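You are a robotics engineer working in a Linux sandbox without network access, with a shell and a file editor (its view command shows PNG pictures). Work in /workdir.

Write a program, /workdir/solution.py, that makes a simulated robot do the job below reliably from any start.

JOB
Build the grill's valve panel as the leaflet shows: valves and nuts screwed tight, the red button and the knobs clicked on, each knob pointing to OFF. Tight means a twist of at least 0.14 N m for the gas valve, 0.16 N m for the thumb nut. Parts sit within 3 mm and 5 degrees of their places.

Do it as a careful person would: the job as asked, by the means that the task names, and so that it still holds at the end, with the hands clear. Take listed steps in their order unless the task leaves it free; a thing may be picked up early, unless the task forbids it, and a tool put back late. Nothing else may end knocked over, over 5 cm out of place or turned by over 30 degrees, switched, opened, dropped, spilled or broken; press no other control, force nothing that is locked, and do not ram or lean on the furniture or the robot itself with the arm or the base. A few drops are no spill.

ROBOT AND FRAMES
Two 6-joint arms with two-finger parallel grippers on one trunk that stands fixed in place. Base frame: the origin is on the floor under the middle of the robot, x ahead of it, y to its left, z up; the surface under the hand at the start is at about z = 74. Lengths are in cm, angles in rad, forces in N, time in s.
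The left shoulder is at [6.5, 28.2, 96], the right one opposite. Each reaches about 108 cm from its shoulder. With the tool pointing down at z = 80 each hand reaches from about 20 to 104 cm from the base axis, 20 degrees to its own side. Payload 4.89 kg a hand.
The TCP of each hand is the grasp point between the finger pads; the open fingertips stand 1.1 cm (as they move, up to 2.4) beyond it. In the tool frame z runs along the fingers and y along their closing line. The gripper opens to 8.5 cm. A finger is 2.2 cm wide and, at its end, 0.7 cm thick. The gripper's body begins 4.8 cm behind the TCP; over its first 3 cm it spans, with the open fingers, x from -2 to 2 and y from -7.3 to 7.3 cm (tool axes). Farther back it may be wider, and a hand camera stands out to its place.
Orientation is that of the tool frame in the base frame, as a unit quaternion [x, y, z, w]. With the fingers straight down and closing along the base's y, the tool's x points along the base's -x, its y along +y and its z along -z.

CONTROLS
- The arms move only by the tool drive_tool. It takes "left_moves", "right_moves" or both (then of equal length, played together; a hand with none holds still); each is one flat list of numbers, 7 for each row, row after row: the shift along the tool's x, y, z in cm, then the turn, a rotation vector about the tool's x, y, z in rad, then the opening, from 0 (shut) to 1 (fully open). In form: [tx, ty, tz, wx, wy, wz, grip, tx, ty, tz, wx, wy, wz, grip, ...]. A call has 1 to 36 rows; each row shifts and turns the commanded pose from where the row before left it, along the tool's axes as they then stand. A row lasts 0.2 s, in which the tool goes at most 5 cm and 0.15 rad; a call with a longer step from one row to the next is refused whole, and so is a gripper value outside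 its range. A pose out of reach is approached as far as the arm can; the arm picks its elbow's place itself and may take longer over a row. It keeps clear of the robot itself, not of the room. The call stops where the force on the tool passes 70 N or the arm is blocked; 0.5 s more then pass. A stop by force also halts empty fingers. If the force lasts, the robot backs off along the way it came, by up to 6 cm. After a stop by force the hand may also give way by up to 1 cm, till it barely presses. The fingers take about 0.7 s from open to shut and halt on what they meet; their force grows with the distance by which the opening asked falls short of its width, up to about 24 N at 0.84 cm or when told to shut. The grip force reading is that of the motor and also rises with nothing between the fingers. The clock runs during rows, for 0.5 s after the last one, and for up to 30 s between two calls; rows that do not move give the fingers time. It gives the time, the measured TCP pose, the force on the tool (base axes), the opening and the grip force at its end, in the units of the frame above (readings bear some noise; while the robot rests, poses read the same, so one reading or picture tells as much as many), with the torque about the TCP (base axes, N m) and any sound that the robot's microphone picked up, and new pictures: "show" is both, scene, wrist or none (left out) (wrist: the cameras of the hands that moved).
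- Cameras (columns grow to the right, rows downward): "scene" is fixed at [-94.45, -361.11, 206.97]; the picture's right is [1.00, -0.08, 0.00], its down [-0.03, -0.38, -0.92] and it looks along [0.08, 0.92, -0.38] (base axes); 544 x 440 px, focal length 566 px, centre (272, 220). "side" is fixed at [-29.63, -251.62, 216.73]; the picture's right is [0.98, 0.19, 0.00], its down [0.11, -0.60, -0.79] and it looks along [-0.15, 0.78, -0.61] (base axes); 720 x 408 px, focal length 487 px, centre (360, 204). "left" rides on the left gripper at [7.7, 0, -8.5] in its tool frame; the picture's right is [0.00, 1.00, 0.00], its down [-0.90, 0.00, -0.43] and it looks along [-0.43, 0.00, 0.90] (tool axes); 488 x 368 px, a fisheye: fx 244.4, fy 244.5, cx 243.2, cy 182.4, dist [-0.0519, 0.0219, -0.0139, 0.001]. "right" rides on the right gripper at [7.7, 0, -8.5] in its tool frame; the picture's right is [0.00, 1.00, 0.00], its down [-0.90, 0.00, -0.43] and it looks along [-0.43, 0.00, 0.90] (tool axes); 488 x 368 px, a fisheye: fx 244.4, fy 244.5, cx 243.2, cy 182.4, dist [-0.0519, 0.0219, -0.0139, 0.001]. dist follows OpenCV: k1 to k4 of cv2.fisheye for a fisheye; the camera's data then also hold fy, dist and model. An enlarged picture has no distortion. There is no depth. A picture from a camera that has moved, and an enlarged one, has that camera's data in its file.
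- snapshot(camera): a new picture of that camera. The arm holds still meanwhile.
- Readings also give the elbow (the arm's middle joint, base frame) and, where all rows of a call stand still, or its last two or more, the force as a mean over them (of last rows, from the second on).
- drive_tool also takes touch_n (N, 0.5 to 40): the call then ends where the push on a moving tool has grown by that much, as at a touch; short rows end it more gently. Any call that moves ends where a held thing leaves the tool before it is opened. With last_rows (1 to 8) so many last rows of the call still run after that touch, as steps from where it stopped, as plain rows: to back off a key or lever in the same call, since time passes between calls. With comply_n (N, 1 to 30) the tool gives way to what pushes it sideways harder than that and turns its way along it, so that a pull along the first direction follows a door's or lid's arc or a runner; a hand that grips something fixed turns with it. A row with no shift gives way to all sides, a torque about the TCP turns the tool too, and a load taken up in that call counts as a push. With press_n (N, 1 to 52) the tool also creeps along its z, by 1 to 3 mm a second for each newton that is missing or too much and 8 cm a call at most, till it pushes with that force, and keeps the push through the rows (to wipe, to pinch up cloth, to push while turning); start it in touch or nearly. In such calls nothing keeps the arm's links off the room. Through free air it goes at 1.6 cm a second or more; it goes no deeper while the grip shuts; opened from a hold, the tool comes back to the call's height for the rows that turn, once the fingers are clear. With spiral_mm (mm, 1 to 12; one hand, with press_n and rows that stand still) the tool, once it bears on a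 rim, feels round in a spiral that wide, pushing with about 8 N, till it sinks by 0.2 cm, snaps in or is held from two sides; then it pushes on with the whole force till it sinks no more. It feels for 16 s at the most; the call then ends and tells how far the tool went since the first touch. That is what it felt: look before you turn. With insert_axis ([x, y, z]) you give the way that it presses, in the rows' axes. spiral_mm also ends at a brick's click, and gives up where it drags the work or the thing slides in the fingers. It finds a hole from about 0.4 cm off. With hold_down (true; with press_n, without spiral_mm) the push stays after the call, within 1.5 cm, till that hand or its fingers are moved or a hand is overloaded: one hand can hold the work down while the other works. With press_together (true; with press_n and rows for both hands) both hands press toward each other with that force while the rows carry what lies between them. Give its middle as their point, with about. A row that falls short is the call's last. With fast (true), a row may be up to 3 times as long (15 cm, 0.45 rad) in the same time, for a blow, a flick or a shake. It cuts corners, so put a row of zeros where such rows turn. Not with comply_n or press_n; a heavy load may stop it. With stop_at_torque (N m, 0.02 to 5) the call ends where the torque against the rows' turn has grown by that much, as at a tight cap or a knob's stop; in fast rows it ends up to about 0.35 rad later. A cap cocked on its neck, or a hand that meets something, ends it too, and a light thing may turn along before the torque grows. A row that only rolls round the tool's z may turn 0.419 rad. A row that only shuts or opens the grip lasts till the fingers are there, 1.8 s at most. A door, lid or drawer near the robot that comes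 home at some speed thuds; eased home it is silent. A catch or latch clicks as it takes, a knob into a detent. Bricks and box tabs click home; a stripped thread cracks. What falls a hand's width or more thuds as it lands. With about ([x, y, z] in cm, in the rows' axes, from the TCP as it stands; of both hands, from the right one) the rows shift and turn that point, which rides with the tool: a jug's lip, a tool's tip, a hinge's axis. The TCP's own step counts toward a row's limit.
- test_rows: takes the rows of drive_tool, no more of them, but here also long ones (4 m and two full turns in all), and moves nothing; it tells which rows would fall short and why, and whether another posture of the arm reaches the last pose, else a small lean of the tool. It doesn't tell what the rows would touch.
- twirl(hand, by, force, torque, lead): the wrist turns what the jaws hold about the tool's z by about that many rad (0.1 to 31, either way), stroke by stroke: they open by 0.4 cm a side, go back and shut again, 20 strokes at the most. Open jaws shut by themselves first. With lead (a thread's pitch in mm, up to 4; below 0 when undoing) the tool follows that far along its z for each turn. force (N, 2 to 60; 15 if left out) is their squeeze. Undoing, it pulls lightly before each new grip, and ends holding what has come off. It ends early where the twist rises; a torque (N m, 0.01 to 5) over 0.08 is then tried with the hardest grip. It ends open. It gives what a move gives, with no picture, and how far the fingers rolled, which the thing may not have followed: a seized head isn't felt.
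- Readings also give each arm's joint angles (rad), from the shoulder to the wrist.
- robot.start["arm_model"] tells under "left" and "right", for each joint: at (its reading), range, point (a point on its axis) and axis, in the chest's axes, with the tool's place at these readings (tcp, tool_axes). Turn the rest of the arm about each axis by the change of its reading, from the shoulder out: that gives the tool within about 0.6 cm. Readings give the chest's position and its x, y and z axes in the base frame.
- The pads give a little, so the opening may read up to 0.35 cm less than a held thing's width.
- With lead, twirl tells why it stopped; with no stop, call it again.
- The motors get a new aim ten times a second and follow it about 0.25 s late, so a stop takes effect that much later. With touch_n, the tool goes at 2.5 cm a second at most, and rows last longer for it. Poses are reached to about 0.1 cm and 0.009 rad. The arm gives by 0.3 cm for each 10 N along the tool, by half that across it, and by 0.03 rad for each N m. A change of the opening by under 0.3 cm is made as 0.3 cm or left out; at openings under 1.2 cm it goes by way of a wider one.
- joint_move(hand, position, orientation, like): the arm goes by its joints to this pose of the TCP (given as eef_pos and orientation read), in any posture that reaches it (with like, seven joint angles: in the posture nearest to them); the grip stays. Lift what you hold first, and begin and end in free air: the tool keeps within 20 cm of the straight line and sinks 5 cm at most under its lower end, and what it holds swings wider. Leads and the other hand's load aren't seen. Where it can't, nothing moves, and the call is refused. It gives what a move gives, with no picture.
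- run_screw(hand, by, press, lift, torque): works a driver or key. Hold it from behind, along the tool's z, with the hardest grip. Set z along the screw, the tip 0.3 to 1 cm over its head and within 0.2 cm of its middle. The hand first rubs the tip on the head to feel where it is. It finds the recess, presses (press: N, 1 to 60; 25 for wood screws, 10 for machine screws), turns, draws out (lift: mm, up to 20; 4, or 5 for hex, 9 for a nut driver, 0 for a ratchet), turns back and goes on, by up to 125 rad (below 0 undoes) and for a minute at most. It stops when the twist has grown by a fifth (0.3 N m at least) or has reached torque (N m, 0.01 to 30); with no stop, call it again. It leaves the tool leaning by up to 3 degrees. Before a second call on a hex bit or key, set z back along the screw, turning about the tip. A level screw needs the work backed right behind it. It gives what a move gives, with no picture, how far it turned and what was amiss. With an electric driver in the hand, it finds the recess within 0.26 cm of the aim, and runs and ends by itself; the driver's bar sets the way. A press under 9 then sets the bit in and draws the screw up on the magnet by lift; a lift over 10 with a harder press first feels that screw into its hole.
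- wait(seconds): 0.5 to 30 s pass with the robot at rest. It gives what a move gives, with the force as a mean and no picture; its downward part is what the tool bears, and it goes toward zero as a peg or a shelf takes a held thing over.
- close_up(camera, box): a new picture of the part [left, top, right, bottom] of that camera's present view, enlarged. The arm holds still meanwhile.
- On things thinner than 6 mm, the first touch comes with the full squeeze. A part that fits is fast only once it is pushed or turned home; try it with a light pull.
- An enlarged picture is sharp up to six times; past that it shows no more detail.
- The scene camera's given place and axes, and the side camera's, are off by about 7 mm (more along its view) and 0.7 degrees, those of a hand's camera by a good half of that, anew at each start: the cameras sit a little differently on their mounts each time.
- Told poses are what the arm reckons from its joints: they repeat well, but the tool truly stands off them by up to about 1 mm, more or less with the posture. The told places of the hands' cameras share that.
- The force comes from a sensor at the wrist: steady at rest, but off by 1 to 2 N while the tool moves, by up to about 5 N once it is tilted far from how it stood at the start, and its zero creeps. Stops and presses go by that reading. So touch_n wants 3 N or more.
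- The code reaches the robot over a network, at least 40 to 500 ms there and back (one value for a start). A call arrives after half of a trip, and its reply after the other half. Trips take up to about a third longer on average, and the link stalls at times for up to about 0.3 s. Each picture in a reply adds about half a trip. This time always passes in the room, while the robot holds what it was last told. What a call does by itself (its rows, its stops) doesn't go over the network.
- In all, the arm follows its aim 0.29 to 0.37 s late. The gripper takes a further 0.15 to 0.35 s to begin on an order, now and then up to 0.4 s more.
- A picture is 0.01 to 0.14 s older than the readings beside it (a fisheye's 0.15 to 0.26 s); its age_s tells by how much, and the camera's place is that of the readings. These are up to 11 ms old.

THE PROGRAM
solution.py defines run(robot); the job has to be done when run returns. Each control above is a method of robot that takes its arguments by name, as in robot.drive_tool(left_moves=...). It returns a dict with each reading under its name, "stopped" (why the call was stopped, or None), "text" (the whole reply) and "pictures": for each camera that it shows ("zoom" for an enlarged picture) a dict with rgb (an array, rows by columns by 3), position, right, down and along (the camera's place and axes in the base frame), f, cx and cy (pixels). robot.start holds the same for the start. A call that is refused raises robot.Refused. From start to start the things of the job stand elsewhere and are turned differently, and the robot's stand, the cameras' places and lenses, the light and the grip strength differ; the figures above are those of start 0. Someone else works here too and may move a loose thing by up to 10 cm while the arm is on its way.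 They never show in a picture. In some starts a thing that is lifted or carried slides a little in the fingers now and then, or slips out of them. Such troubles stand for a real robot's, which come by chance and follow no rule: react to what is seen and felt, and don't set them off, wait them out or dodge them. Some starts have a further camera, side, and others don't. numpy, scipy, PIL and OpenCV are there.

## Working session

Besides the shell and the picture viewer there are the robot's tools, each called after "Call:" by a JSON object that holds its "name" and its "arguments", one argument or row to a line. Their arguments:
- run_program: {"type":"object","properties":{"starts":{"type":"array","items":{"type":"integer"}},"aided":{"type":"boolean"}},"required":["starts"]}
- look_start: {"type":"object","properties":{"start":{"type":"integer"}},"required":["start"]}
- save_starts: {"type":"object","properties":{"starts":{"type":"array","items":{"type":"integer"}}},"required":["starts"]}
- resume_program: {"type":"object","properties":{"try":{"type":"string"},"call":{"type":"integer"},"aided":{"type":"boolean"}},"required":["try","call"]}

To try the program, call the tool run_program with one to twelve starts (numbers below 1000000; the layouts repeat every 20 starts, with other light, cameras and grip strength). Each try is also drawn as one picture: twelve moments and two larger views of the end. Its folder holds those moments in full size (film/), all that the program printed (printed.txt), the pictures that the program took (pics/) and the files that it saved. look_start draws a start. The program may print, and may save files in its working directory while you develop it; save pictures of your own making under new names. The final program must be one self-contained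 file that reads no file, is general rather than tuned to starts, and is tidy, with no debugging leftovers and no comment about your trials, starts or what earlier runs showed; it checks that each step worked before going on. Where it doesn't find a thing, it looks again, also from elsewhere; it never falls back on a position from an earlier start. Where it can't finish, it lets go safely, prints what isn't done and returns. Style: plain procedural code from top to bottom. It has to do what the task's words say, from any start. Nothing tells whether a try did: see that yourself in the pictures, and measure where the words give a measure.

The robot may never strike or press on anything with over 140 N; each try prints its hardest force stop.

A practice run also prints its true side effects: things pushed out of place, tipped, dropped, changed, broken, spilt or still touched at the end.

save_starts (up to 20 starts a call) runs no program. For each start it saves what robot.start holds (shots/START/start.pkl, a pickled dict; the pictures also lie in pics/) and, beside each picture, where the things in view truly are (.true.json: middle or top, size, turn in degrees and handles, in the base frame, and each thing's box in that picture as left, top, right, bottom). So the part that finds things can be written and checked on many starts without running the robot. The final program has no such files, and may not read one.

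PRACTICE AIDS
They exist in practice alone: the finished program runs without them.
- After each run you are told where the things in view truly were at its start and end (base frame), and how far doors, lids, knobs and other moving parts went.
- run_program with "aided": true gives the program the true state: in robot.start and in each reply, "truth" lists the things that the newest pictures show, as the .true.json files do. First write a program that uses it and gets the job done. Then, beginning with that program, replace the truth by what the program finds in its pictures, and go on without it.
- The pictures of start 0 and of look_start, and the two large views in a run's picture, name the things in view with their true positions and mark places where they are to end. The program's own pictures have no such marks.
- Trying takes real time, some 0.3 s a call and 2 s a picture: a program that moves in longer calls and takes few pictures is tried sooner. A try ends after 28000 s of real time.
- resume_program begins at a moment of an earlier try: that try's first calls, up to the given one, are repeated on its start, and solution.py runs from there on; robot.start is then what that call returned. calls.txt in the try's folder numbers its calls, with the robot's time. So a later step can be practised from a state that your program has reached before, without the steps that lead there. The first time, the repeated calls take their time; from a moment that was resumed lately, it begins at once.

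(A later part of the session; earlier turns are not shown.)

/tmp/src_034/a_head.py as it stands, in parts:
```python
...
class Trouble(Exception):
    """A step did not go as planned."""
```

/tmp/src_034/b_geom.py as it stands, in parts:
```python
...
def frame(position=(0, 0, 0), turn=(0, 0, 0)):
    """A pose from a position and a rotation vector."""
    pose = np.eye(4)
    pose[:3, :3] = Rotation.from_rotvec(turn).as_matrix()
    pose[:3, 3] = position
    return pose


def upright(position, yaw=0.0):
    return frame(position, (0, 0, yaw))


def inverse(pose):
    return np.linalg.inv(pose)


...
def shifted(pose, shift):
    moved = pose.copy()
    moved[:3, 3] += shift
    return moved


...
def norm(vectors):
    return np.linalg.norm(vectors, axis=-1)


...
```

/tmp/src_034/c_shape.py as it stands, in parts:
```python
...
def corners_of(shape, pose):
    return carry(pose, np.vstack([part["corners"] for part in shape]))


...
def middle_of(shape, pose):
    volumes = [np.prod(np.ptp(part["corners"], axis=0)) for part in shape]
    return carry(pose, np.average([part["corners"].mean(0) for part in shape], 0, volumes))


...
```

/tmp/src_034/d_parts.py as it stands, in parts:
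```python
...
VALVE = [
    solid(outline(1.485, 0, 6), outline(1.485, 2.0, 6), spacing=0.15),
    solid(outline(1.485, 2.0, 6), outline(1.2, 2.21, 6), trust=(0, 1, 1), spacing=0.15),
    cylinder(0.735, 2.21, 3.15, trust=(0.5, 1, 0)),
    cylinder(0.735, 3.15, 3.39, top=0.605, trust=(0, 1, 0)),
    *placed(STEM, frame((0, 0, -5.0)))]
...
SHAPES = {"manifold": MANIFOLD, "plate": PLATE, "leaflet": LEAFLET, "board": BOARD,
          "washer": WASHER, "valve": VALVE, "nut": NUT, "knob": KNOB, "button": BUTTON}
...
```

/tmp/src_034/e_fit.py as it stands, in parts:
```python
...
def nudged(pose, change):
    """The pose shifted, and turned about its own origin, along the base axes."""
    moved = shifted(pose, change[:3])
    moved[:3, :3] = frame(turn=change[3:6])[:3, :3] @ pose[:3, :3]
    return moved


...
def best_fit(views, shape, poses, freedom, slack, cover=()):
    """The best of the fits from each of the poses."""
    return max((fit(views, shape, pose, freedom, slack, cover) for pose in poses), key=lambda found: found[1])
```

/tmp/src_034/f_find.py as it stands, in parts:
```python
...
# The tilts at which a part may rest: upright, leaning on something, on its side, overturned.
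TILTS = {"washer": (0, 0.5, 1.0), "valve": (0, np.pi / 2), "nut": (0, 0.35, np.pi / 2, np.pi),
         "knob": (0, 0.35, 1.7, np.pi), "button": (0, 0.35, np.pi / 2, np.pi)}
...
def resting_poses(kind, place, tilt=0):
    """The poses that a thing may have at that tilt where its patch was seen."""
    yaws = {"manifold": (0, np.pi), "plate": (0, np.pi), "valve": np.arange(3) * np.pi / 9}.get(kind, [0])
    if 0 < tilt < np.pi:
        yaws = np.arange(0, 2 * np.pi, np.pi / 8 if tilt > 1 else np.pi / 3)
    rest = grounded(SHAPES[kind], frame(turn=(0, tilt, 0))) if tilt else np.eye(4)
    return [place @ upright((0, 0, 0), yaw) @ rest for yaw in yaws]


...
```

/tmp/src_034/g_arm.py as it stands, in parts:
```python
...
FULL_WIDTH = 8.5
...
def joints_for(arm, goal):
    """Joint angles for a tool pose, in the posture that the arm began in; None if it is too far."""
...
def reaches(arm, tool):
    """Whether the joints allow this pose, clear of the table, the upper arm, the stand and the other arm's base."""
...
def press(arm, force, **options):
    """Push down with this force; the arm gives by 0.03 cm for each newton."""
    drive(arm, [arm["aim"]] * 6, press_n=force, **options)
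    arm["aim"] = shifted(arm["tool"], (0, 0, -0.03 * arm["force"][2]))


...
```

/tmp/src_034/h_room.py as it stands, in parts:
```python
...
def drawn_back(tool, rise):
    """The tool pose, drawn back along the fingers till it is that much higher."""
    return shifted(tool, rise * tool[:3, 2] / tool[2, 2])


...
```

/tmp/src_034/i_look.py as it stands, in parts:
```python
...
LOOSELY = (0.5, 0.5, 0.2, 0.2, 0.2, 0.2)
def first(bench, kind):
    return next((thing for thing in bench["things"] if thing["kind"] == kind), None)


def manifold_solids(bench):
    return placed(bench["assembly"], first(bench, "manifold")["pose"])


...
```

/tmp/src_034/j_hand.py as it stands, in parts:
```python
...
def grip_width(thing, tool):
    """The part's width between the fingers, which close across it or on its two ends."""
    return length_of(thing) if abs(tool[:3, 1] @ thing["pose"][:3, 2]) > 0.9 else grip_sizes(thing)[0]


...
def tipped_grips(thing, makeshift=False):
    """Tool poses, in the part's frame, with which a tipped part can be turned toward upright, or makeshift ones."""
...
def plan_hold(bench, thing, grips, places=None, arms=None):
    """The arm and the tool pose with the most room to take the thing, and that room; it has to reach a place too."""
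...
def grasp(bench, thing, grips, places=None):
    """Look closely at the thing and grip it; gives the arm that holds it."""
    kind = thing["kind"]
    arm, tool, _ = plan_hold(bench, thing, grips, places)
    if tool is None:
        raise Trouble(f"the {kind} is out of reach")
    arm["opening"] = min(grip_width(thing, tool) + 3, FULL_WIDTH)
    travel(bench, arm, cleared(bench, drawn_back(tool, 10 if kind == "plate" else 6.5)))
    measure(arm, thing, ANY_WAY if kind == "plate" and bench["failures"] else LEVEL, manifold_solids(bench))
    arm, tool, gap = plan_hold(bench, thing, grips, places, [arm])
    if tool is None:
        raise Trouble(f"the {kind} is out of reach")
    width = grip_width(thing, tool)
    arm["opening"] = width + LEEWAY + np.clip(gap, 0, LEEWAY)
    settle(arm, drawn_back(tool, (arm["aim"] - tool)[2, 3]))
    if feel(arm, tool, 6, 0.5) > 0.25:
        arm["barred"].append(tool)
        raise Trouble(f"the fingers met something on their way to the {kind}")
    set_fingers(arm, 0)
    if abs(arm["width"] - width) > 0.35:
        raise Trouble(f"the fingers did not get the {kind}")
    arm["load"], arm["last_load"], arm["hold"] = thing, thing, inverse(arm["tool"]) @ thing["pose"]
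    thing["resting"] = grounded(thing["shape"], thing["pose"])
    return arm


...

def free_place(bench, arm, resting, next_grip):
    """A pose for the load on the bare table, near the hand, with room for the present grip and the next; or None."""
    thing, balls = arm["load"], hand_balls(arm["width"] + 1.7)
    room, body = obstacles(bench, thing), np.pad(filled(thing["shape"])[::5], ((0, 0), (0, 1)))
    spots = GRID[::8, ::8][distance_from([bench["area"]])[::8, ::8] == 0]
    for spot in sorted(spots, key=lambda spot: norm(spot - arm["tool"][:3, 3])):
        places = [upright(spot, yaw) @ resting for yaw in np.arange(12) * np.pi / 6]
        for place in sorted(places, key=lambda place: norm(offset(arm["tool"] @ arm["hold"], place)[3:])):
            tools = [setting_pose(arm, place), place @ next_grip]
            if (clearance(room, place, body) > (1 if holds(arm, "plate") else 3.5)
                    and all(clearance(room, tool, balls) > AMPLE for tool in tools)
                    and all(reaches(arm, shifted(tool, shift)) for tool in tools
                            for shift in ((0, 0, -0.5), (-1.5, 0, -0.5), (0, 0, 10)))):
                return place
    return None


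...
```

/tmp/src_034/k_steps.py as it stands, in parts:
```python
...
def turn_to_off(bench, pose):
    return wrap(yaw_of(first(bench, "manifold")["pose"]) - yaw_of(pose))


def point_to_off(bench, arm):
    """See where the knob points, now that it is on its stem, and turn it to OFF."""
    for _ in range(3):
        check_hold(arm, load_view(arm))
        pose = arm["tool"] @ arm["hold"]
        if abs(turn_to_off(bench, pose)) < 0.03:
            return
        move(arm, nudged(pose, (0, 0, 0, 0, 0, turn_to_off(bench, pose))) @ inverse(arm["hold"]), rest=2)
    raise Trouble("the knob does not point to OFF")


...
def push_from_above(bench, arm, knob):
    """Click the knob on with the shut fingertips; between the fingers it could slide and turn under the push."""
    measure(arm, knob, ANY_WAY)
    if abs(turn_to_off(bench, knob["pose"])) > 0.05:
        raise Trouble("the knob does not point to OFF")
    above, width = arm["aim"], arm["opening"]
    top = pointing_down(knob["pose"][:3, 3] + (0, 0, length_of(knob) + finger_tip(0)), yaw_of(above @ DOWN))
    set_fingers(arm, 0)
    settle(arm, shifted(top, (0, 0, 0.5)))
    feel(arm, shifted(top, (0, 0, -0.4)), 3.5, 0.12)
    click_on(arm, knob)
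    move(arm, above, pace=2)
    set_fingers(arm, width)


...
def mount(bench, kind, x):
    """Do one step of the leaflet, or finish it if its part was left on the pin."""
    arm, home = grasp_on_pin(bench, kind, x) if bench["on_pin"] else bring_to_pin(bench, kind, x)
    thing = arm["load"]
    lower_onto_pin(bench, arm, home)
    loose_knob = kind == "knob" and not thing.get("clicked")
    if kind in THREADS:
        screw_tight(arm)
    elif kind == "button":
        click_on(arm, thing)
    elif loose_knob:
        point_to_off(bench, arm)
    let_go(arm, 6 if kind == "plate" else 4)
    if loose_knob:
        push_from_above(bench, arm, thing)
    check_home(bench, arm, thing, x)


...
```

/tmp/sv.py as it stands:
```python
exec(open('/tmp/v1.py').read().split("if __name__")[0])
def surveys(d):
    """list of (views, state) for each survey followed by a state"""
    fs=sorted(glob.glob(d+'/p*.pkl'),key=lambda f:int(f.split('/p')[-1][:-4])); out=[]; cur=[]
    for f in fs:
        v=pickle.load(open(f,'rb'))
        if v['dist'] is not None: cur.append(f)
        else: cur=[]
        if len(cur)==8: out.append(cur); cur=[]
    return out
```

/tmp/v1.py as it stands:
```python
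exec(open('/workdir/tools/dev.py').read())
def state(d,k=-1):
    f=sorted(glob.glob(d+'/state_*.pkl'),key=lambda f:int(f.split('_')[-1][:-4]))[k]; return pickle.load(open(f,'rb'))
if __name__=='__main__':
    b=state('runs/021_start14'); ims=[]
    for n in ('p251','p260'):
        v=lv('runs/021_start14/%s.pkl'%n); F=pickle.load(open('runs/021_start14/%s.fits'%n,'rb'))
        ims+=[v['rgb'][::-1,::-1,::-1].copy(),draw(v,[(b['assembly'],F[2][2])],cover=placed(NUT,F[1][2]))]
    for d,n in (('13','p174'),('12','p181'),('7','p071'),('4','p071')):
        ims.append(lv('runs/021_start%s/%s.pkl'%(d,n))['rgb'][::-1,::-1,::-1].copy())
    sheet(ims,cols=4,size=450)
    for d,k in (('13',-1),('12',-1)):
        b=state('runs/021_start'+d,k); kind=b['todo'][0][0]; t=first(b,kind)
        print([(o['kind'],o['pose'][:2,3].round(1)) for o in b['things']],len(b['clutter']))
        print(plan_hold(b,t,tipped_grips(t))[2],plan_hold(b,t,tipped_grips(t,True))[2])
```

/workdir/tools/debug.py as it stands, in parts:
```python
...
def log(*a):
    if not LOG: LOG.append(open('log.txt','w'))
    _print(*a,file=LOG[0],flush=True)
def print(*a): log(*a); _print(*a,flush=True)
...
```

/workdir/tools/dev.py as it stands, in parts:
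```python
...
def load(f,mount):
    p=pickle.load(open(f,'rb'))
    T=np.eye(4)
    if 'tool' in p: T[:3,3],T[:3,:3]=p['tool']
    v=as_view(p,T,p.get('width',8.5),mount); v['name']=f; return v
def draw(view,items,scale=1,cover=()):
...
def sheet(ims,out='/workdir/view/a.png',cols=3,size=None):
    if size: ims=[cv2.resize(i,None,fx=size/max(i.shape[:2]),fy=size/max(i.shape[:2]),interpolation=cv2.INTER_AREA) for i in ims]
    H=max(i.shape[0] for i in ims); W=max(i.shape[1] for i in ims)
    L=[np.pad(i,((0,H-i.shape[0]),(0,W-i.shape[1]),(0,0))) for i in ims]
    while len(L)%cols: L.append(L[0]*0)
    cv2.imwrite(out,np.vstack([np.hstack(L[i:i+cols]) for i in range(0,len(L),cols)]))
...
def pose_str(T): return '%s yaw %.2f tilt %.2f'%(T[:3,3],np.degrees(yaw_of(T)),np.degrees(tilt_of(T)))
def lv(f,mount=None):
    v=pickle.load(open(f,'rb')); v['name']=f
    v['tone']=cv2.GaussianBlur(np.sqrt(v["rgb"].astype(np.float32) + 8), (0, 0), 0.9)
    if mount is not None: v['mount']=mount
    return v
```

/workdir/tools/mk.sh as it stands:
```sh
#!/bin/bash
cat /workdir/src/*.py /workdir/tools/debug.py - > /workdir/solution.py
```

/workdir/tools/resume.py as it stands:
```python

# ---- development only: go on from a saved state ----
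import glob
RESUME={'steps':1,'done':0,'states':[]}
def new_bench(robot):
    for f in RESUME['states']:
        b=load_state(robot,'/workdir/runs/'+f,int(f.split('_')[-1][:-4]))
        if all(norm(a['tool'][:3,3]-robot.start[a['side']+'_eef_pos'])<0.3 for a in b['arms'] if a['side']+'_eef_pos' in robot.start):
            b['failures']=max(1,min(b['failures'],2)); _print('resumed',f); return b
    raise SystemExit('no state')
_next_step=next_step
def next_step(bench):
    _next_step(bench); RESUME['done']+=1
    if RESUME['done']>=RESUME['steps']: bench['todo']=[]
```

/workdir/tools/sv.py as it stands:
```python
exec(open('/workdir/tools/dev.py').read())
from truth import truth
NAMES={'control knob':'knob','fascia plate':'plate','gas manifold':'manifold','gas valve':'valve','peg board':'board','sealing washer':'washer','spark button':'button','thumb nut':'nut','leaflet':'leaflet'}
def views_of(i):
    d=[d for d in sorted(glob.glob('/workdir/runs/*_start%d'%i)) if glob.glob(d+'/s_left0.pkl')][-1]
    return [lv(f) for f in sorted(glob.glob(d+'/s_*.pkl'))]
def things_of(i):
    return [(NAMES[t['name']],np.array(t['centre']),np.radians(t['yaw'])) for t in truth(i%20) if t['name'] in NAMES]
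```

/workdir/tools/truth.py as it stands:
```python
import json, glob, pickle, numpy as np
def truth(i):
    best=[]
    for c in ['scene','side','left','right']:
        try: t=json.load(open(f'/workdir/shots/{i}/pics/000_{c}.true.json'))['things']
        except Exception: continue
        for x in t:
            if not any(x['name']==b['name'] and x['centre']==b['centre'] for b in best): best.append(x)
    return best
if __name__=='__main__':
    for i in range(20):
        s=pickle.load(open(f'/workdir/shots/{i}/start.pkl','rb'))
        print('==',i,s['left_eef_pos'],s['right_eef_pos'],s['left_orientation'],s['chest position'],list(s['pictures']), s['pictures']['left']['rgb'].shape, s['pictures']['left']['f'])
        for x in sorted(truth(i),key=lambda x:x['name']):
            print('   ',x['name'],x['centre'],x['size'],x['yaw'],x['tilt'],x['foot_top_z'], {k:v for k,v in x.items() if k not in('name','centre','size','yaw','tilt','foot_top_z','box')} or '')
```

```bash
cd /workdir/runs; n=$(grep -n ">> dropped valve" 034_start95/log.txt | tail -1 | cut -d: -f1); tail -n +$n 034_start95/log.txt | grep "examine\|dropped\|^   valve\|== state" | grep -v "truth \[\]" | head -12 | cut -c1-170; grep -B2 "nut slipped" 034_start86/log.txt | cut -c1-200;  grep -h -B4 "did not get" 034_*/log.txt | cut -c1-150
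```

```text
>> dropped valve row 4 of 15 [43.59 -3.83 81.5 ] y-143.9 t0.0
Trying again: dropped the valve.
   valve [40.41 -1.48 74.03] y-16.9 t0.0 0.75 0.83
   valve [57.11 15.2  75.38] y-169.5 t90.0 0.63 0.68
>> examine valve [40.2 -1.5 74. ] -> (array([40.3, -1.4, 75.4]), 0) truth [([40.3, -1.5, 76.4], 0)]
>> examine valve [56.1 15.  74. ] -> None truth [([55.8, 15.8, 76.7], 36)]
== state 04_315 call 315
== state 05_335 call 335
   valve [55.97 15.64 73.9 ] y31.1 t0.0 0.65 0.79
>> examine valve [55.8 15.  74. ] -> None truth [([55.8, 15.8, 76.7], 36)]
== state 05_369 call 369
   valve [56.41 16.71 75.36] y-103.9 t90.0 0.63 0.72
   #525 t 1639.8 r [ 66.25 -22.19  76.62] y46.7 t0.4 F [-0.8 -0.3 -0.6] T [ 0.05 -0.1  -0.04] w 2.4
   #526 t 1641.2 r [ 66.26 -22.18  79.6 ] y46.7 t0.1 F [-0.7 -0.4 -1.4] T [ 0.07 -0.1  -0.07] w 0.0 stopped in row 4 (right hand): the held thing left the tool; the commanded pose is now the measured 
Trying again: the nut slipped out of the fingers.
--
   #559 t 1719.6 r [ 66.64 -22.48  79.64] y40.9 t0.2 F [-0.7 -0.3 -1.2] T [ 0.04 -0.08 -0.06] w 2.4
   #560 t 1722.5 r [ 47.68 -10.59  88.56] y8.8 t0.3 F [-0.6 -0.2 -0.8] T [ 0.05 -0.09 -0.05] w 0.0 heard: thud stopped in row 11 (right hand): the held thing left the tool; the commanded pose is now t
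Trying again: the nut slipped out of the fingers.
   fit button p125 0.72 [ 57.55 -32.58  73.97] y0.1 t0.0 moved [ 0.02  0.06 -0.01] [0.  0.  0.4]
   #437 t 1767.3 r [ 57.58 -32.61  83.25] y-29.7 t0.1 F [ 1.4 -0.4  0.3] T [0.08 0.17 0.02] w 3.27
   #438 t 1771.3 r [ 57.6  -32.61  76.69] y-29.7 t0.1 F [ 1.6 -0.2 -0.1] T [0.03 0.21 0.03] w 3.27
   #439 t 1773.7 r [ 57.61 -32.61  76.7 ] y-29.7 t0.1 F [ 1.4 -0.3  0.3] T [0.05 0.18 0.03] w 0.0
Trying again: the fingers did not get the button.
--
   fit knob p186 0.77 [ 49.6  -12.12  75.78] y13.3 t97.4 moved [ 0.04 -0.01 -0.1 ] [ 0.  -0.  -0.6]
   #592 t 2028.7 r [ 48.41 -12.38  83.95] y13.2 t0.0 F [ 0.3 -1.   0.4] T [0.11 0.04 0.03] w 4.44
   #593 t 2032.3 r [ 48.42 -12.39  77.32] y13.2 t0.0 F [ 1.4 -1.   0.6] T [0.14 0.19 0.02] w 4.44
   #594 t 2034.1 r [ 48.41 -12.39  77.33] y13.2 t0.0 F [ 1.  -0.7  0.4] T [0.1  0.15 0.02] w 3.55
Trying again: the fingers did not get the knob.
--
   fit valve p070 0.79 [42.7  22.7  75.23] y-134.4 t90.0 moved [-0.01 -0.01 -0.09] [ 0. -0.  0.]
   #180 t 465.9 l [37.92 17.8  83.4 ] y45.6 t32.7 F [-1.8  0.3 -0.7] T [-0.01 -0.19 -0.06] w 4.32
   #181 t 470.2 l [40.88 20.77 76.85] y45.6 t32.7 F [-2.1  0.  -0.7] T [ 0.02 -0.25 -0.05] w 4.32
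   #182 t 472.3 l [40.87 20.77 76.85] y45.6 t32.7 F [-2.4  0.3 -0.8] T [ 0.   -0.3  -0.08] w 0.0
Trying again: the fingers did not get the valve.
```

```bash
cd /workdir; cat > /tmp/t3.py <<'EOF'
import re,glob,numpy as np
R=[]
for f in sorted(glob.glob('runs/03[014]_*/log.txt')):
    L=open(f).read().split('\n')
    for i,l in enumerate(L):
        if l.startswith('>> gap knob'):
            gap=float(l.split()[-1]); Fz=float(re.search(r'F \[(.*?)\]',L[i-1])[1].split()[2])
            j=next((k for k in range(i,i+40) if re.search(r' w [34]\.\d+$',L[k]) and float(L[k].split(' w ')[-1])>3.5),None)
            if j is None: continue
            k=next(k for k in range(j,j+9) if 'fit knob' in L[k]); m=re.search(r'moved \[(.*?)\] \[(.*?)\]',L[k]); y0=float(re.search(r' y(\S+) t',L[k+1])[1])
            s=next((L[q] for q in range(k,min(k+45,len(L))) if L[q].startswith(('>> seat','Trying'))),'')
            fin=[L[q] for q in range(k+2,min(k+45,len(L))) if 'fit knob' in L[q]]
            y1=float(re.search(r' y(\S+) t',fin[1])[1]) if s.startswith('>>') else np.nan
            R.append((gap,Fz,float(m[1].split()[2]),float(m[2].split()[2]),y1-y0,float(re.search(r' y(\S+)',s)[1]) if s.startswith('>>') else np.nan))
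R=np.array(R); np.set_printoptions(precision=1,suppress=True,linewidth=170)
R=R[np.argsort(R[:,2])]
print('drop mm',R[:,2]*10); print('Fz',R[:,1]); print('turn at release',R[:,3]); print('turn at push',R[:,4]); print('final',R[:,5])
EOF
python3 /tmp/t3.py; cat > /tmp/t2.py <<'EOF'
exec(open('/tmp/sv.py').read())
b=pickle.load(open('runs/034_start97/state_05_161.pkl','rb')); t=first(b,'valve'); a=b['arms'][0]
low,high=np.transpose(a['model']['range']); print(low,high)
for yaw in (15,20,25.9,32,40):
    t['pose']=upright((45.59,30.96,75.26),np.radians(yaw))@frame(turn=(0,np.pi/2,0))
    tool=t['pose']@tipped_grips(t)[0]
    print(yaw,[ (reaches(x,tool),reaches(x,drawn_back(tool,8))) for x in b['arms']],joints_for(a,tool),joints_for(a,drawn_back(tool,8)))
EOF
python3 /tmp/t2.py; sed -n '/state 05_161/,/state 05_2[6-9]/p' runs/034_start97/log.txt | grep "examine\|^   valve\|Trying\|== state" | cut -c1-150
```

```text
drop mm [-4.8 -4.4 -4.1 -4.  -1.6 -1.3 -0.7 -0.1 -0.  -0.   0.   0.1  0.1  0.1  0.2  0.2  0.2  0.2  0.2  0.2  0.3  0.3  0.3  0.3  0.3  0.3  0.3  0.3  0.4  0.4  0.4  0.4  0.4
  0.4  0.4  0.4  0.5  0.5  0.5  0.5  0.5  0.5  0.5  0.5  0.6  0.6  0.6  0.6  0.6  0.6  0.6  0.7  0.7  0.8  1. ]
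Fz [2.7 2.3 1.8 1.7 2.  1.3 0.4 6.  6.5 6.7 6.  7.1 7.5 6.3 9.9 5.9 7.1 2.1 4.3 9.2 6.9 6.1 1.9 5.5 7.2 6.5 7.9 6.6 6.6 7.  5.3 8.4 5.3 7.7 6.2 7.4 8.2 6.4 6.3 6.3 9.  7.1
 7.  2.4 6.8 6.7 5.8 7.3 6.5 6.6 6.8 8.2 6.3 7.  8. ]
turn at release [ 1.7 -2.5  0.7 -4.3 -2.6  1.8  1.  -0.3  0.2  0.6 -0.2  0.3 -0.6 -1.8  0.3  0.2  0.3 -0.7  0.2  0.1  0.3  0.5 -0.5  0.4 -0.4  0.3  0.5 -0.3  0.3  1.  -0.2 -0.4 -0.6
  0.7 -0.5  0.5 -0.   0.3  0.3  0.3  0.2  0.1  0.5  0.5  0.4 -0.2  0.7 -0.6 -0.7 -0.2 -0.4  0.8 -0.1 -0.  -0. ]
turn at push [-0.1  0.2  0.1  nan  nan -0.1  0.2 -0.1 -0.2 -0.2  0.2  0.2 -0.2  0.   0.   0.  -0.1  0.2  0.5 -0.1  0.  -0.2  0.2  0.   0.3  0.   0.1 -0.2  0.   0.2  0.  -0.2  0.2
  0.   0.   0.1 -0.2 -0.1  0.  -0.1  0.   0.1 -0.1  0.1 -0.6  0.   0.   0.   0.   0.2  0.  -0.2 -0.1  0.6  0.2]
final [ 1.9 -2.5  1.3  nan  nan  1.3  1.5 -0.6 -1.1  0.2  0.1  0.8 -1.  -2.  -0.1 -0.3  0.4 -0.3  1.1 -0.9  0.3  0.5 -0.4  0.2 -0.1  0.4  1.1 -0.5  0.4  1.   0.2 -0.8 -0.2
  0.5 -0.2  0.2 -0.3  0.1 -0.2  0.3  0.3  0.1  0.1  1.  -0.  -0.4  0.8 -0.6 -0.9 -0.1 -0.6  0.8 -0.3  0.3 -0.7]
[-2.967 -1.658  0.     0.035 -1.152 -2.967 -3.054] [2.967 1.955 0.    2.862 4.765 2.967 3.054]
15 [(np.False_, np.False_), (False, False)] [-0.119  0.504  0.     1.962  1.901  1.494 -3.021] [-0.131  0.454  0.     1.762  1.65   1.5   -3.031]
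20 [(np.False_, np.False_), (False, False)] [-0.144  0.496  0.     1.98   1.915  1.461 -2.968] [-0.162  0.441  0.     1.785  1.663  1.47  -2.984]
25.9 [(np.False_, np.False_), (False, False)] [-0.174  0.484  0.     2.004  1.936  1.422 -2.905] [-0.198  0.422  0.     1.815  1.682  1.435 -2.927]
32 [(np.True_, np.True_), (False, False)] [-0.204  0.47   0.     2.033  1.962  1.382 -2.84 ] [-0.236  0.401  0.     1.85   1.706  1.399 -2.867]
40 [(np.True_, np.True_), (False, False)] [-0.244  0.451  0.     2.076  2.004  1.332 -2.752] [-0.285  0.369  0.     1.903  1.742  1.353 -2.788]
== state 05_161 call 161
Trying again: the valve is out of reach.
   valve [45.52 30.91 75.19] y24.8 t90.0 0.76 0.77
>> examine valve [46.5 31.5 74. ] -> (array([46.8, 31.6, 75.3]), 90) truth [([47.8, 32.0, 75.3], 90)]
== state 05_190 call 190
Trying again: the valve is out of reach.
   valve [46.63 30.49 75.21] y29.1 t90.0 0.75 0.91
>> examine valve [47.7 31.2 74. ] -> None truth []
>> examine valve [51.  -3.3 74. ] -> None truth []
== state 05_235 call 235
Trying again: no valve is to be seen.
   valve [40.26 36.85 75.14] y55.5 t90.0 0.78 0.90
>> examine valve [41.1 38.1 74. ] -> (array([41.1, 38. , 75.3]), 90) truth [([41.8, 38.9, 75.3], 90)]
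== state 05_262 call 262
```

```bash
cd /workdir; python3 - <<'EOF'
def sub(path, old, new):
    s=open(path).read(); assert s.count(old)==1,(path,old,s.count(old)); open(path,'w').write(s.replace(old,new))
f='src/j_hand.py'
sub(f,'''    arm, tool, _ = plan_hold(bench, thing, grips, places)
    if tool is None:
        raise Trouble(f"the {kind} is out of reach")
    arm["opening"] = min(grip_width(thing, tool) + 3, FULL_WIDTH)
''','''    arm, tool, _ = plan_hold(bench, thing, grips, places)
    if tool is None:
        raise Trouble(f"the {kind} is out of reach")
    grip, arm["opening"] = inverse(thing["pose"]) @ tool, min(grip_width(thing, tool) + 3, FULL_WIDTH)
''')
sub(f,'''    if tool is None:
        raise Trouble(f"the {kind} is out of reach")
    width = grip_width(thing, tool)
''','''    if tool is None:
        tool = thing["pose"] @ grip
    width = grip_width(thing, tool)
''')
sub(f,'if abs(arm["width"] - width) > 0.35:','if abs(arm["width"] - width) > 0.45:')
sub(f,'''                    and all(reaches(arm, shifted(tool, shift)) for tool in tools
                            for shift in ((0, 0, -0.5), (-1.5, 0, -0.5), (0, 0, 10)))):
''','''                    and all(reaches(arm, pose) for tool in tools for pose in poses_about(tool))):
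''')
sub(f,'''def free_place(''','''def poses_about(tool):
    """Poses that the hand may need on its way to this one, or if things turn out a little off."""
    changes = (0, 0, -0.5, 0, 0, 0.15), (-1.5, 0, -0.5, 0, 0, -0.15), (0, 0, 10, 0, 0, 0)
    return [*(nudged(tool, change) for change in changes), drawn_back(tool, 3)]


def free_place(''')
sub('src/f_find.py','"valve": (0, np.pi / 2)','"valve": (0, 0.6, np.pi / 2)')
f='src/k_steps.py'
sub(f,'''    loose_knob = kind == "knob" and not thing.get("clicked")
''','')
sub(f,'''    elif loose_knob:
        point_to_off(bench, arm)
''','''    elif kind == "knob" and not thing.get("clicked"):
        point_to_off(bench, arm)
        press(arm, 10)
''')
sub(f,'    if loose_knob:\n','    if kind == "knob" and not thing.get("clicked"):\n')
sub(f,'if abs(turn_to_off(bench, pose)) < 0.03:','if abs(turn_to_off(bench, pose)) < 0.025:')
sub(f,'knob["pose"])) > 0.05:','knob["pose"])) > 0.045:')
EOF
grep -n -B8 "examine valve \[55.8 15" runs/034_start95/log.txt | head -12 | cut -c1-120; ls runs/034_start95/state_05*; grep -n "state 05_369" -B3 runs/034_start95/log.txt | cut -c1-100; grep -n "p1[0-9][0-9]" runs/034_start95/log.txt | tail -2 | cut -c1-100
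```

```text
332-   knob [ 42.98 -42.1   73.97] y0.5 t0.0 0.83 0.83
333-   knob [ 51.15 -32.39  73.98] y-0.6 t0.0 0.83 0.82
334-   nut [ 32.4  -39.79  74.01] y-0.8 t0.0 0.85 0.94
335-   nut [ 56.77 -28.64  73.95] y0.2 t0.0 0.85 0.88
336-   #220 t 681.8 r [ 53.04 -59.04 106.01] y0.0 t0.1 F [ 0.6 -0.3 -0.8] T [0.03 0.09 0.  ] w 8.5
337-   #221 t 686.2 l [55.77 14.98 82.96] y-74.6 t0.1 F [ 0.6 -0.2  0.3] T [0.01 0.07 0.03] w 8.5
338-   #223 t 690.7 l [55.8  14.97 82.95] y-0.1 t0.1 F [ 0.3 -0.1  0.4] T [-0.02  0.03  0.01] w 8.5
339-   #225 t 695.1 l [55.81 14.96 82.97] y74.5 t0.2 F [ 0.6 -0.2  0.4] T [0.01 0.09 0.01] w 8.5
340:>> examine valve [55.8 15.  74. ] -> None truth [([55.8, 15.8, 76.7], 36)]
--
494-   knob [ 42.94 -42.13  74.  ] y-0.3 t0.0 0.83 0.83
495-   knob [ 51.13 -32.42  74.03] y-0.8 t0.0 0.83 0.80
runs/034_start95/state_05_335.pkl
runs/034_start95/state_05_369.pkl
runs/034_start95/state_05_403.pkl
runs/034_start95/state_05_438.pkl
runs/034_start95/state_05_472.pkl
runs/034_start95/state_05_512.pkl
runs/034_start95/state_05_546.pkl
runs/034_start95/state_05_580.pkl
runs/034_start95/state_05_614.pkl
runs/034_start95/state_05_648.pkl
505-   #366 t 1231.8 r [51.05 -4.19 85.63] y-0.2 t0.4 F [ 0.6 -0.2  0.2] T [0.   0.08 0.01] w 8.5
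506-   #368 t 1236.5 r [51.05 -4.18 87.1 ] y74.5 t0.2 F [0.8 0.1 0. ] T [-0.02  0.09  0.  ] w 8.5
507->> examine valve [51.  -4.2 74. ] -> None truth []
508:== state 05_369 call 369
468:   fit assembly p110 0.48 [47.35 -9.71 74.09] y-94.1 t0.0 moved [-0.04 -0.    0.  ] [ 0.   0.  -
469:   fit assembly p110 0.49 [47.64 -9.69 74.05] y-92.4 t0.0 moved [ 0.14  0.02 -0.03] [ 0.   0.  -
```

```bash
cd /workdir; cat >> /tmp/sv.py <<'EOF'
def triples(d,xy):
    fs=sorted(glob.glob(d+'/p*.pkl'),key=lambda f:int(f.split('/p')[-1][:-4])); out=[]; cur=[]
    for f in fs:
        v=pickle.load(open(f,'rb'))
        if v['dist'] is None and norm(v['tool'][:2,3]-xy)<2: cur.append(f)
        else:
            if len(cur)>=2: out.append(cur)
            cur=[]
    return out
def exam(b,views,kind,place):
    shape=SHAPES[kind]; cover, found = manifold_solids(b), []
    for slack in (0.7, 0.25):
        for tilt in TILTS[kind]:
            freedom = LOOSELY if 0 < tilt < 1.2 else (0.5, 0.5, 0.2, 0, 0, 0.25)
            pose, match = best_fit(views, shape, resting_poses(kind, place, tilt), freedom, slack, cover)
            afloat = abs(corners_of(shape, pose)[:, 2].min() - place[2, 3])
            found.append((match - 0.2 * min(afloat, 0.6) - (0.08 if 0 < tilt < 1.2 else 0), match, pose))
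        _, match, pose = max(found, key=lambda entry: entry[0])
        place = upright((*middle_of(shape, pose)[:2], place[2, 3]))
    return pose,match,[round(f[1],2) for f in found]
EOF
cat > /tmp/t2.py <<'EOF'
exec(open('/tmp/sv.py').read())
d='runs/034_start95'; b=state(d); T=triples(d,(55.8,15.3)); print(len(T)); ims=[]
for fs in T[:4]:
    V=[lv(f) for f in fs]; place=upright((*V[0]['tool'][:2,3],74))
    pose,m,F=exam(b,V,'valve',place); print(pose_str(pose),middle_of(VALVE,pose),m,F)
    if len(ims)<6: ims+=[draw(v,[(VALVE,pose)]) for v in V]
sheet(ims,size=400)
EOF
python3 /tmp/t2.py
```

```text
11
[56.089 14.48  74.659] yaw 97.91 tilt 28.05 [55.869 15.098 75.891] 0.4102808049569969 [np.float64(0.26), np.float64(0.41), np.float64(0.25), np.float64(0.27), np.float64(0.29), np.float64(0.27)]
[55.932 15.107 74.054] yaw 22.86 tilt 0.00 [55.932 15.107 75.449] 0.2691407432901978 [np.float64(0.26), np.float64(0.33), np.float64(0.26), np.float64(0.27), np.float64(0.28), np.float64(0.25)]
[56.057 14.502 74.658] yaw 96.55 tilt 27.80 [55.87  15.126 75.893] 0.4100566819245983 [np.float64(0.26), np.float64(0.41), np.float64(0.25), np.float64(0.28), np.float64(0.29), np.float64(0.26)]
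[56.104 14.494 74.628] yaw 99.28 tilt 27.41 [55.894 15.101 75.866] 0.4021977226578054 [np.float64(0.25), np.float64(0.4), np.float64(0.26), np.float64(0.28), np.float64(0.3), np.float64(0.26)]
```

View /workdir/view/a.png

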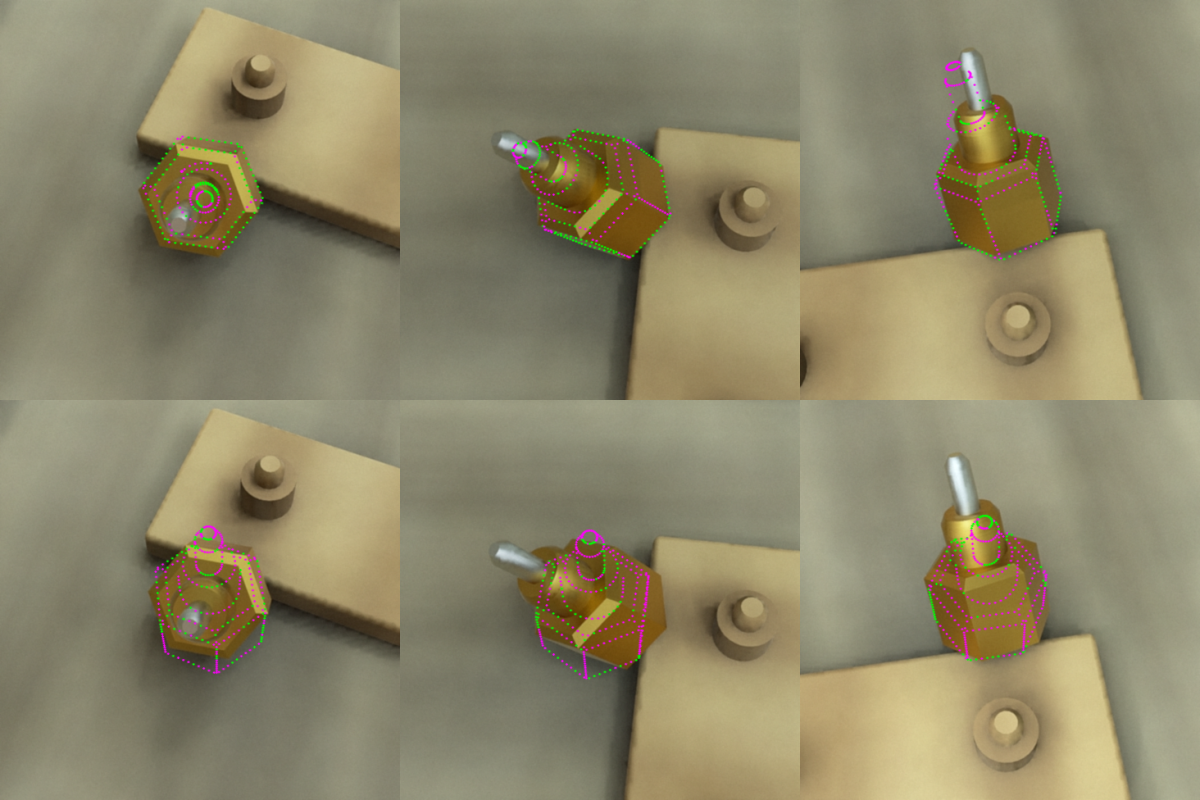

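```bash
cd /workdir; sed -i 's|yaws = np.arange(0, 2 \* np.pi, np.pi / 8 if tilt > 1 else np.pi / 3)|yaws = np.arange(16) * np.pi / 8|' src/f_find.py; grep -n "np.arange(16)" src/f_find.py; sed -i 's/print(pose_str(pose),middle_of(VALVE,pose),m,F)/print(pose_str(pose),middle_of(VALVE,pose),m,np.array(F))/' /tmp/t2.py; time python3 /tmp/t2.py
```

```text
99:        yaws = np.arange(16) * np.pi / 8
11
[55.998 14.387 74.685] yaw 95.02 tilt 35.73 [55.926 15.198 75.818] 0.7219792573824085 [0.26 0.72 0.25 0.27 0.72 0.26]
[55.976 14.385 74.704] yaw 94.87 tilt 35.68 [55.904 15.195 75.837] 0.732416893959953 [0.26 0.73 0.26 0.26 0.73 0.27]
[55.983 14.401 74.731] yaw 94.88 tilt 35.55 [55.911 15.209 75.866] 0.7470555958830623 [0.26 0.75 0.25 0.27 0.75 0.26]
[55.997 14.397 74.683] yaw 94.70 tilt 35.70 [55.929 15.208 75.816] 0.7616931537888764 [0.25 0.76 0.26 0.27 0.76 0.25]
real	1m16.657s
user	1m16.464s
sys	0m0.097s
```

```bash
cd /workdir; (cat tools/resume.py; echo "RESUME.update(steps=1,states=['034_start95/state_05_369.pkl','034_start97/state_05_161.pkl'])") | tools/mk.sh; awk 'length>120' src/*.py
```

```text
(no output)
```

Call:
{"name": "resume_program", "arguments": {
  "try": "034_start95",
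  "call": 369,
  "aided": true
}}

```text
start 95: the program ran to its end; ended at 1610 s after 93 calls; force stops 0; side effects: none; picture: runs/035_start95/film.png
truly, at the start (base frame, cm): gas manifold middle [48.0, -10.0, 78.7], turned -90.0 degrees; sealing washer middle [43.8, 12.7, 76.2], turned -97.0 degrees; sealing washer middle [49.5, 12.1, 76.2], turned -97.0 degrees; sealing washer middle [55.3, 11.4, 76.2], turned -97.0 degrees; fascia plate middle [32.7, -19.0, 74.8], turned 96.0 degrees; gas valve middle [32.1, 2.5, 75.3], turned 31.0 degrees; gas valve middle [57.6, 27.9, 75.3], turned -109.0 degrees; gas valve middle [34.3, 13.9, 75.3], turned 86.0 degrees; thumb nut middle [56.8, -28.7, 74.7], turned -72.0 degrees; thumb nut middle [32.3, -39.8, 74.7], turned 88.0 degrees; control knob middle [51.1, -32.4, 75.2], turned 160.0 degrees; control knob middle [42.9, -42.1, 75.2], turned -25.0 degrees; control knob middle [60.9, -39.3, 75.2], turned -95.0 degrees; spark button middle [40.8, -32.5, 74.9], turned -119.0 degrees; peg board middle [49.5, 12.1, 75.3], turned -97.0 degrees; leaflet middle [73.9, -9.5, 87.3], turned -91.0 degrees
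truly, at the end (base frame, cm): gas manifold middle [47.1, -9.7, 78.7], turned -98.0 degrees; sealing washer middle [48.2, -1.0, 78.8], turned -46.0 degrees; sealing washer middle [46.6, -13.7, 78.8], turned -13.0 degrees; sealing washer middle [47.4, -7.4, 78.8], turned -104.0 degrees; fascia plate middle [32.7, -19.0, 74.8], turned 96.0 degrees; gas valve middle [47.4, -7.3, 81.4], turned 25.0 degrees; gas valve middle [46.6, -13.7, 81.4], turned 117.0 degrees; gas valve middle [48.3, -1.0, 81.4], turned -2.0 degrees; thumb nut middle [56.8, -28.7, 74.7], turned -72.0 degrees; thumb nut middle [32.3, -39.8, 74.7], turned 88.0 degrees; control knob middle [51.1, -32.4, 75.2], turned 160.0 degrees; control knob middle [42.9, -42.1, 75.2], turned -25.0 degrees; control knob middle [60.9, -39.3, 75.2], turned -95.0 degrees; spark button middle [40.8, -32.5, 74.9], turned -119.0 degrees; wire trivet middle [55.0, 49.3, 75.5], turned -90.0 degrees; blueberry dish middle [36.0, 49.8, 76.6], turned -90.0 degrees
resumed 034_start95/state_05_369.pkl
Trying again: the valve is not where it should be.
The panel is built.
```

Call:
{"name": "resume_program", "arguments": {
  "try": "034_start97",
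  "call": 161,
  "aided": true
}}

```text
start 97: the program ran to its end; ended at 822 s after 74 calls; force stops 0; side effects: none; picture: runs/036_start97/film.png
truly, at the start (base frame, cm): gas manifold middle [54.5, 2.2, 78.7], turned 87.0 degrees; sealing washer middle [45.8, 22.5, 76.2], turned -93.0 degrees; sealing washer middle [51.6, 22.2, 76.2], turned -93.0 degrees; sealing washer middle [57.4, 21.9, 76.2], turned -93.0 degrees; fascia plate middle [41.2, 0.3, 74.8], turned -98.0 degrees; gas valve middle [47.8, 32.0, 75.3], turned -154.0 degrees; gas valve middle [34.2, 20.1, 75.3], turned -143.0 degrees; gas valve middle [58.8, 29.8, 75.3], turned 51.0 degrees; thumb nut middle [44.1, -20.9, 74.7], turned 112.0 degrees; thumb nut middle [33.9, -28.8, 74.7], turned 2.0 degrees; control knob middle [55.1, -19.1, 75.2], turned 129.0 degrees; control knob middle [45.0, -27.6, 75.2], turned 34.0 degrees; control knob middle [65.8, -28.1, 75.2], turned -151.0 degrees; spark button middle [64.7, -22.7, 74.9], turned 173.0 degrees; leaflet middle [76.6, 4.6, 87.3], turned -85.0 degrees; peg board middle [51.6, 22.2, 75.3], turned -93.0 degrees
truly, at the end (base frame, cm): gas manifold middle [54.5, 2.2, 78.7], turned 84.0 degrees; sealing washer middle [54.9, 6.1, 78.8], turned -69.0 degrees; sealing washer middle [54.2, -0.2, 78.8], turned -98.0 degrees; fascia plate middle [41.2, 0.3, 74.8], turned -98.0 degrees; gas valve middle [54.9, 6.2, 81.4], turned -63.0 degrees; gas valve middle [54.2, -0.2, 81.4], turned 86.0 degrees; gas valve middle [53.6, -6.5, 81.4], turned 59.0 degrees; thumb nut middle [44.1, -20.9, 74.7], turned 112.0 degrees; thumb nut middle [33.9, -28.8, 74.7], turned 2.0 degrees; control knob middle [55.1, -19.1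, 75.2], turned 129.0 degrees; control knob middle [45.0, -27.6, 75.2], turned 34.0 degrees; control knob middle [65.8, -28.1, 75.2], turned -151.0 degrees; spark button middle [64.7, -22.7, 74.9], turned 173.0 degrees; wire trivet middle [60.0, 59.3, 75.5], turned -90.0 degrees; blueberry dish middle [41.0, 59.8, 76.6], turned -90.0 degrees; dough round middle [43.0, 82.9, 75.8], turned 25.0 degrees
resumed 034_start97/state_05_161.pkl
The panel is built.
```

```bash
cd /workdir/runs; grep -B14 "is not where" 035_start95/log.txt | cut -c1-160; grep -A12 "== mount" 036_start97/log.txt | cut -c1-150 | head -24
```

```text
   #399 t 1338.9 l [55.43 20.5  84.04] y-85.1 t32.8 F [-0.3 -1.7  1.4] T [ 0.29 -0.06 -0.01] w 4.41
   #400 t 1343.1 l [55.8  16.39 77.67] y-85.2 t32.8 F [-0.2 -1.3  2.1] T [ 0.29 -0.02  0.  ] w 4.41
   #401 t 1345.1 l [55.8  16.39 77.69] y-85.1 t32.8 F [ 0.1 -1.5  2.5] T [ 0.31 -0.01 -0.02] w 2.96
   #402 t 1346.9 l [55.65 18.3  80.61] y-85.1 t32.8 F [-0.5 -1.7  0.2] T [ 0.26 -0.06 -0.03] w 2.96
   #403 t 1349.0 l [55.08 20.33 79.75] y-85.1 t32.8 F [ 0.1 -1.2  1.2] T [ 0.29  0.   -0.02] w 2.96
   fit valve p013 0.86 [55.28 18.35 76.78] y95.1 t35.2 moved [ 0.01 -0.03  0.01] [0.4 0.5 0.3]
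   fit valve p013 0.85 [55.27 18.37 76.81] y94.2 t35.6 moved [-0.    0.02  0.03] [ 0.  -0.  -0.2]
>> hold valve left [ 0.06  0.02 -3.54] y179.4 t2.8 slid [-0.02  0.01 -0.03]
   #405 t 1351.0 l [55.07 20.33 78.52] y-85.1 t32.8 F [-0.2 -1.8  1.3] T [ 0.36 -0.01  0.02] w 2.96
   #406 t 1353.3 l [55.11 20.38 77.68] y-85.1 t32.8 F [-0.3 -1.3  2.1] T [ 0.35 -0.08  0.03] w 2.96 stopped in row 7 (left hand): TOUCH; 
   #407 t 1355.3 l [55.11 20.37 77.68] y-85.1 t32.8 F [-0.5 -1.6  1.7] T [ 0.31 -0.06  0.02] w 4.06
   #408 t 1357.3 l [55.06 20.38 83.68] y-85.1 t32.8 F [-0.1 -1.5  1. ] T [ 0.23 -0.02 -0.04] w 4.06
   #409 t 1359.8 l [54.96 21.88 84.08] y-85.1 t17.8 F [ 0.  -1.5  1. ] T [ 0.22 -0.01 -0.02] w 6.04
   fit valve p014 0.35 [55.33 18.38 74.77] y94.3 t35.6 moved [ 0.03 -0.04  0.01] [ 0. -0.  0.]
Trying again: the valve is not where it should be.
== mount valve 4.0 04:51:21
   #189 t 626.5 l [46.92 31.65 83.19] y25.9 t0.2 F [-0.3  0.8  0.5] T [-0.09 -0.04  0.01] w 6.01
   fit valve p012 0.75 [45.57 30.95 75.23] y25.7 t90.0 moved [ 0.   -0.   -0.05] [ 0. -0. -0.]
   #191 t 628.5 l [46.92 31.65 83.18] y25.9 t0.2 F [0.1 0.5 0.3] T [-0.05  0.01  0.01] w 4.41
   #192 t 632.1 l [46.98 31.65 76.59] y25.9 t0.2 F [-0.1  0.6  0.8] T [-0.07  0.02  0.  ] w 4.41
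   #193 t 634.1 l [46.97 31.65 76.59] y25.9 t0.1 F [-0.6  0.6  1. ] T [-0.05  0.    0.01] w 2.92
   #194 t 635.7 l [46.97 31.66 79.56] y25.9 t0.2 F [-0.1  0.7 -0.8] T [-0.07  0.    0.  ] w 2.92
   #195 t 638.3 l [48.06 31.36 78.63] y55.4 t0.1 F [ 0.5  0.7 -0.2] T [-0.08  0.09  0.01] w 2.92
   fit valve p013 0.79 [47.19 30.12 77.29] y173.0 t90.1 moved [0.   0.06 0.02] [-0.1  0.3  0.1]
   fit valve p013 0.78 [47.2  30.13 77.27] y80.2 t89.9 moved [ 0.    0.   -0.01] [0.  0.  0.1]
>> hold valve left [-1.51  0.01 -1.35] y77.1 t90.0 slid [-0.05  0.03 -0.01]
   #197 t 639.8 l [48.03 31.27 77.41] y55.4 t0.1 F [ 0.7  0.4 -0.3] T [-0.04  0.11  0.02] w 2.92
   #198 t 641.9 l [48.05 31.26 76.6 ] y55.9 t0.0 F [-0.4  0.3  1.2] T [-0.04 -0.04  0.02] w 2.92 stopped in row 7 (left hand): TOUCH; 
```

```bash
cd /workdir; python3 - <<'EOF'
s=open('src/a_head.py').read()
if not s.startswith('"""'):
    s='''"""Build the grill's valve panel: washers, gas valves, fascia plate, thumb nuts, knobs and spark button.

The hand cameras find the parts by their colour and measure them by fitting their edges. Each part is taken
from above, sighted against its pin, lowered by feel, screwed or clicked home, and then checked in a picture.
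Lengths are in cm, angles in rad, forces in N.
"""
'''+s
    open('src/a_head.py','w').write(s)
EOF
cat src/*.py > solution.py; cp -r src /tmp/src_037; awk 'length>120' solution.py; python3 - <<'EOF'
import ast,re
s=open('/workdir/solution.py').read(); t=ast.parse(s)
names=[n.name for n in t.body if isinstance(n,ast.FunctionDef)]+[x.id for n in t.body if isinstance(n,ast.Assign) for tt in n.targets for x in ast.walk(tt) if isinstance(x,ast.Name)]
print([n for n in names if len(re.findall(r'\b%s\b'%n,s))<2], len(s.split('\n')))
# unused locals
for f in [n for n in t.body if isinstance(n,ast.FunctionDef)]:
    st={x.id for x in ast.walk(f) if isinstance(x,ast.Name) and isinstance(x.ctx,ast.Store)}|{a.arg for a in f.args.args}
    ld={x.id for x in ast.walk(f) if isinstance(x,ast.Name) and isinstance(x.ctx,ast.Load)}
    if st-ld-{'_'}: print(f.name,st-ld)
EOF
grep -n "open(\|pickle\|truth\|start[0-9]\|trial" solution.py; head -20 solution.py
```

```text
[] 1512
stray_places {'score'}
"""Build the grill's valve panel: washers, gas valves, fascia plate, thumb nuts, knobs and spark button.

The hand cameras find the parts by their colour and measure them by fitting their edges. Each part is taken
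from above, sighted against its pin, lowered by feel, screwed or clicked home, and then checked in a picture.
Lengths are in cm, angles in rad, forces in N.
"""
import cv2
import numpy as np
from scipy.spatial import cKDTree
from scipy.spatial.transform import Rotation


class Trouble(Exception):
    """A step did not go as planned."""


# ---------------------------------------------------------------------------
# Poses (4 x 4 matrices, cm)
# ---------------------------------------------------------------------------
```

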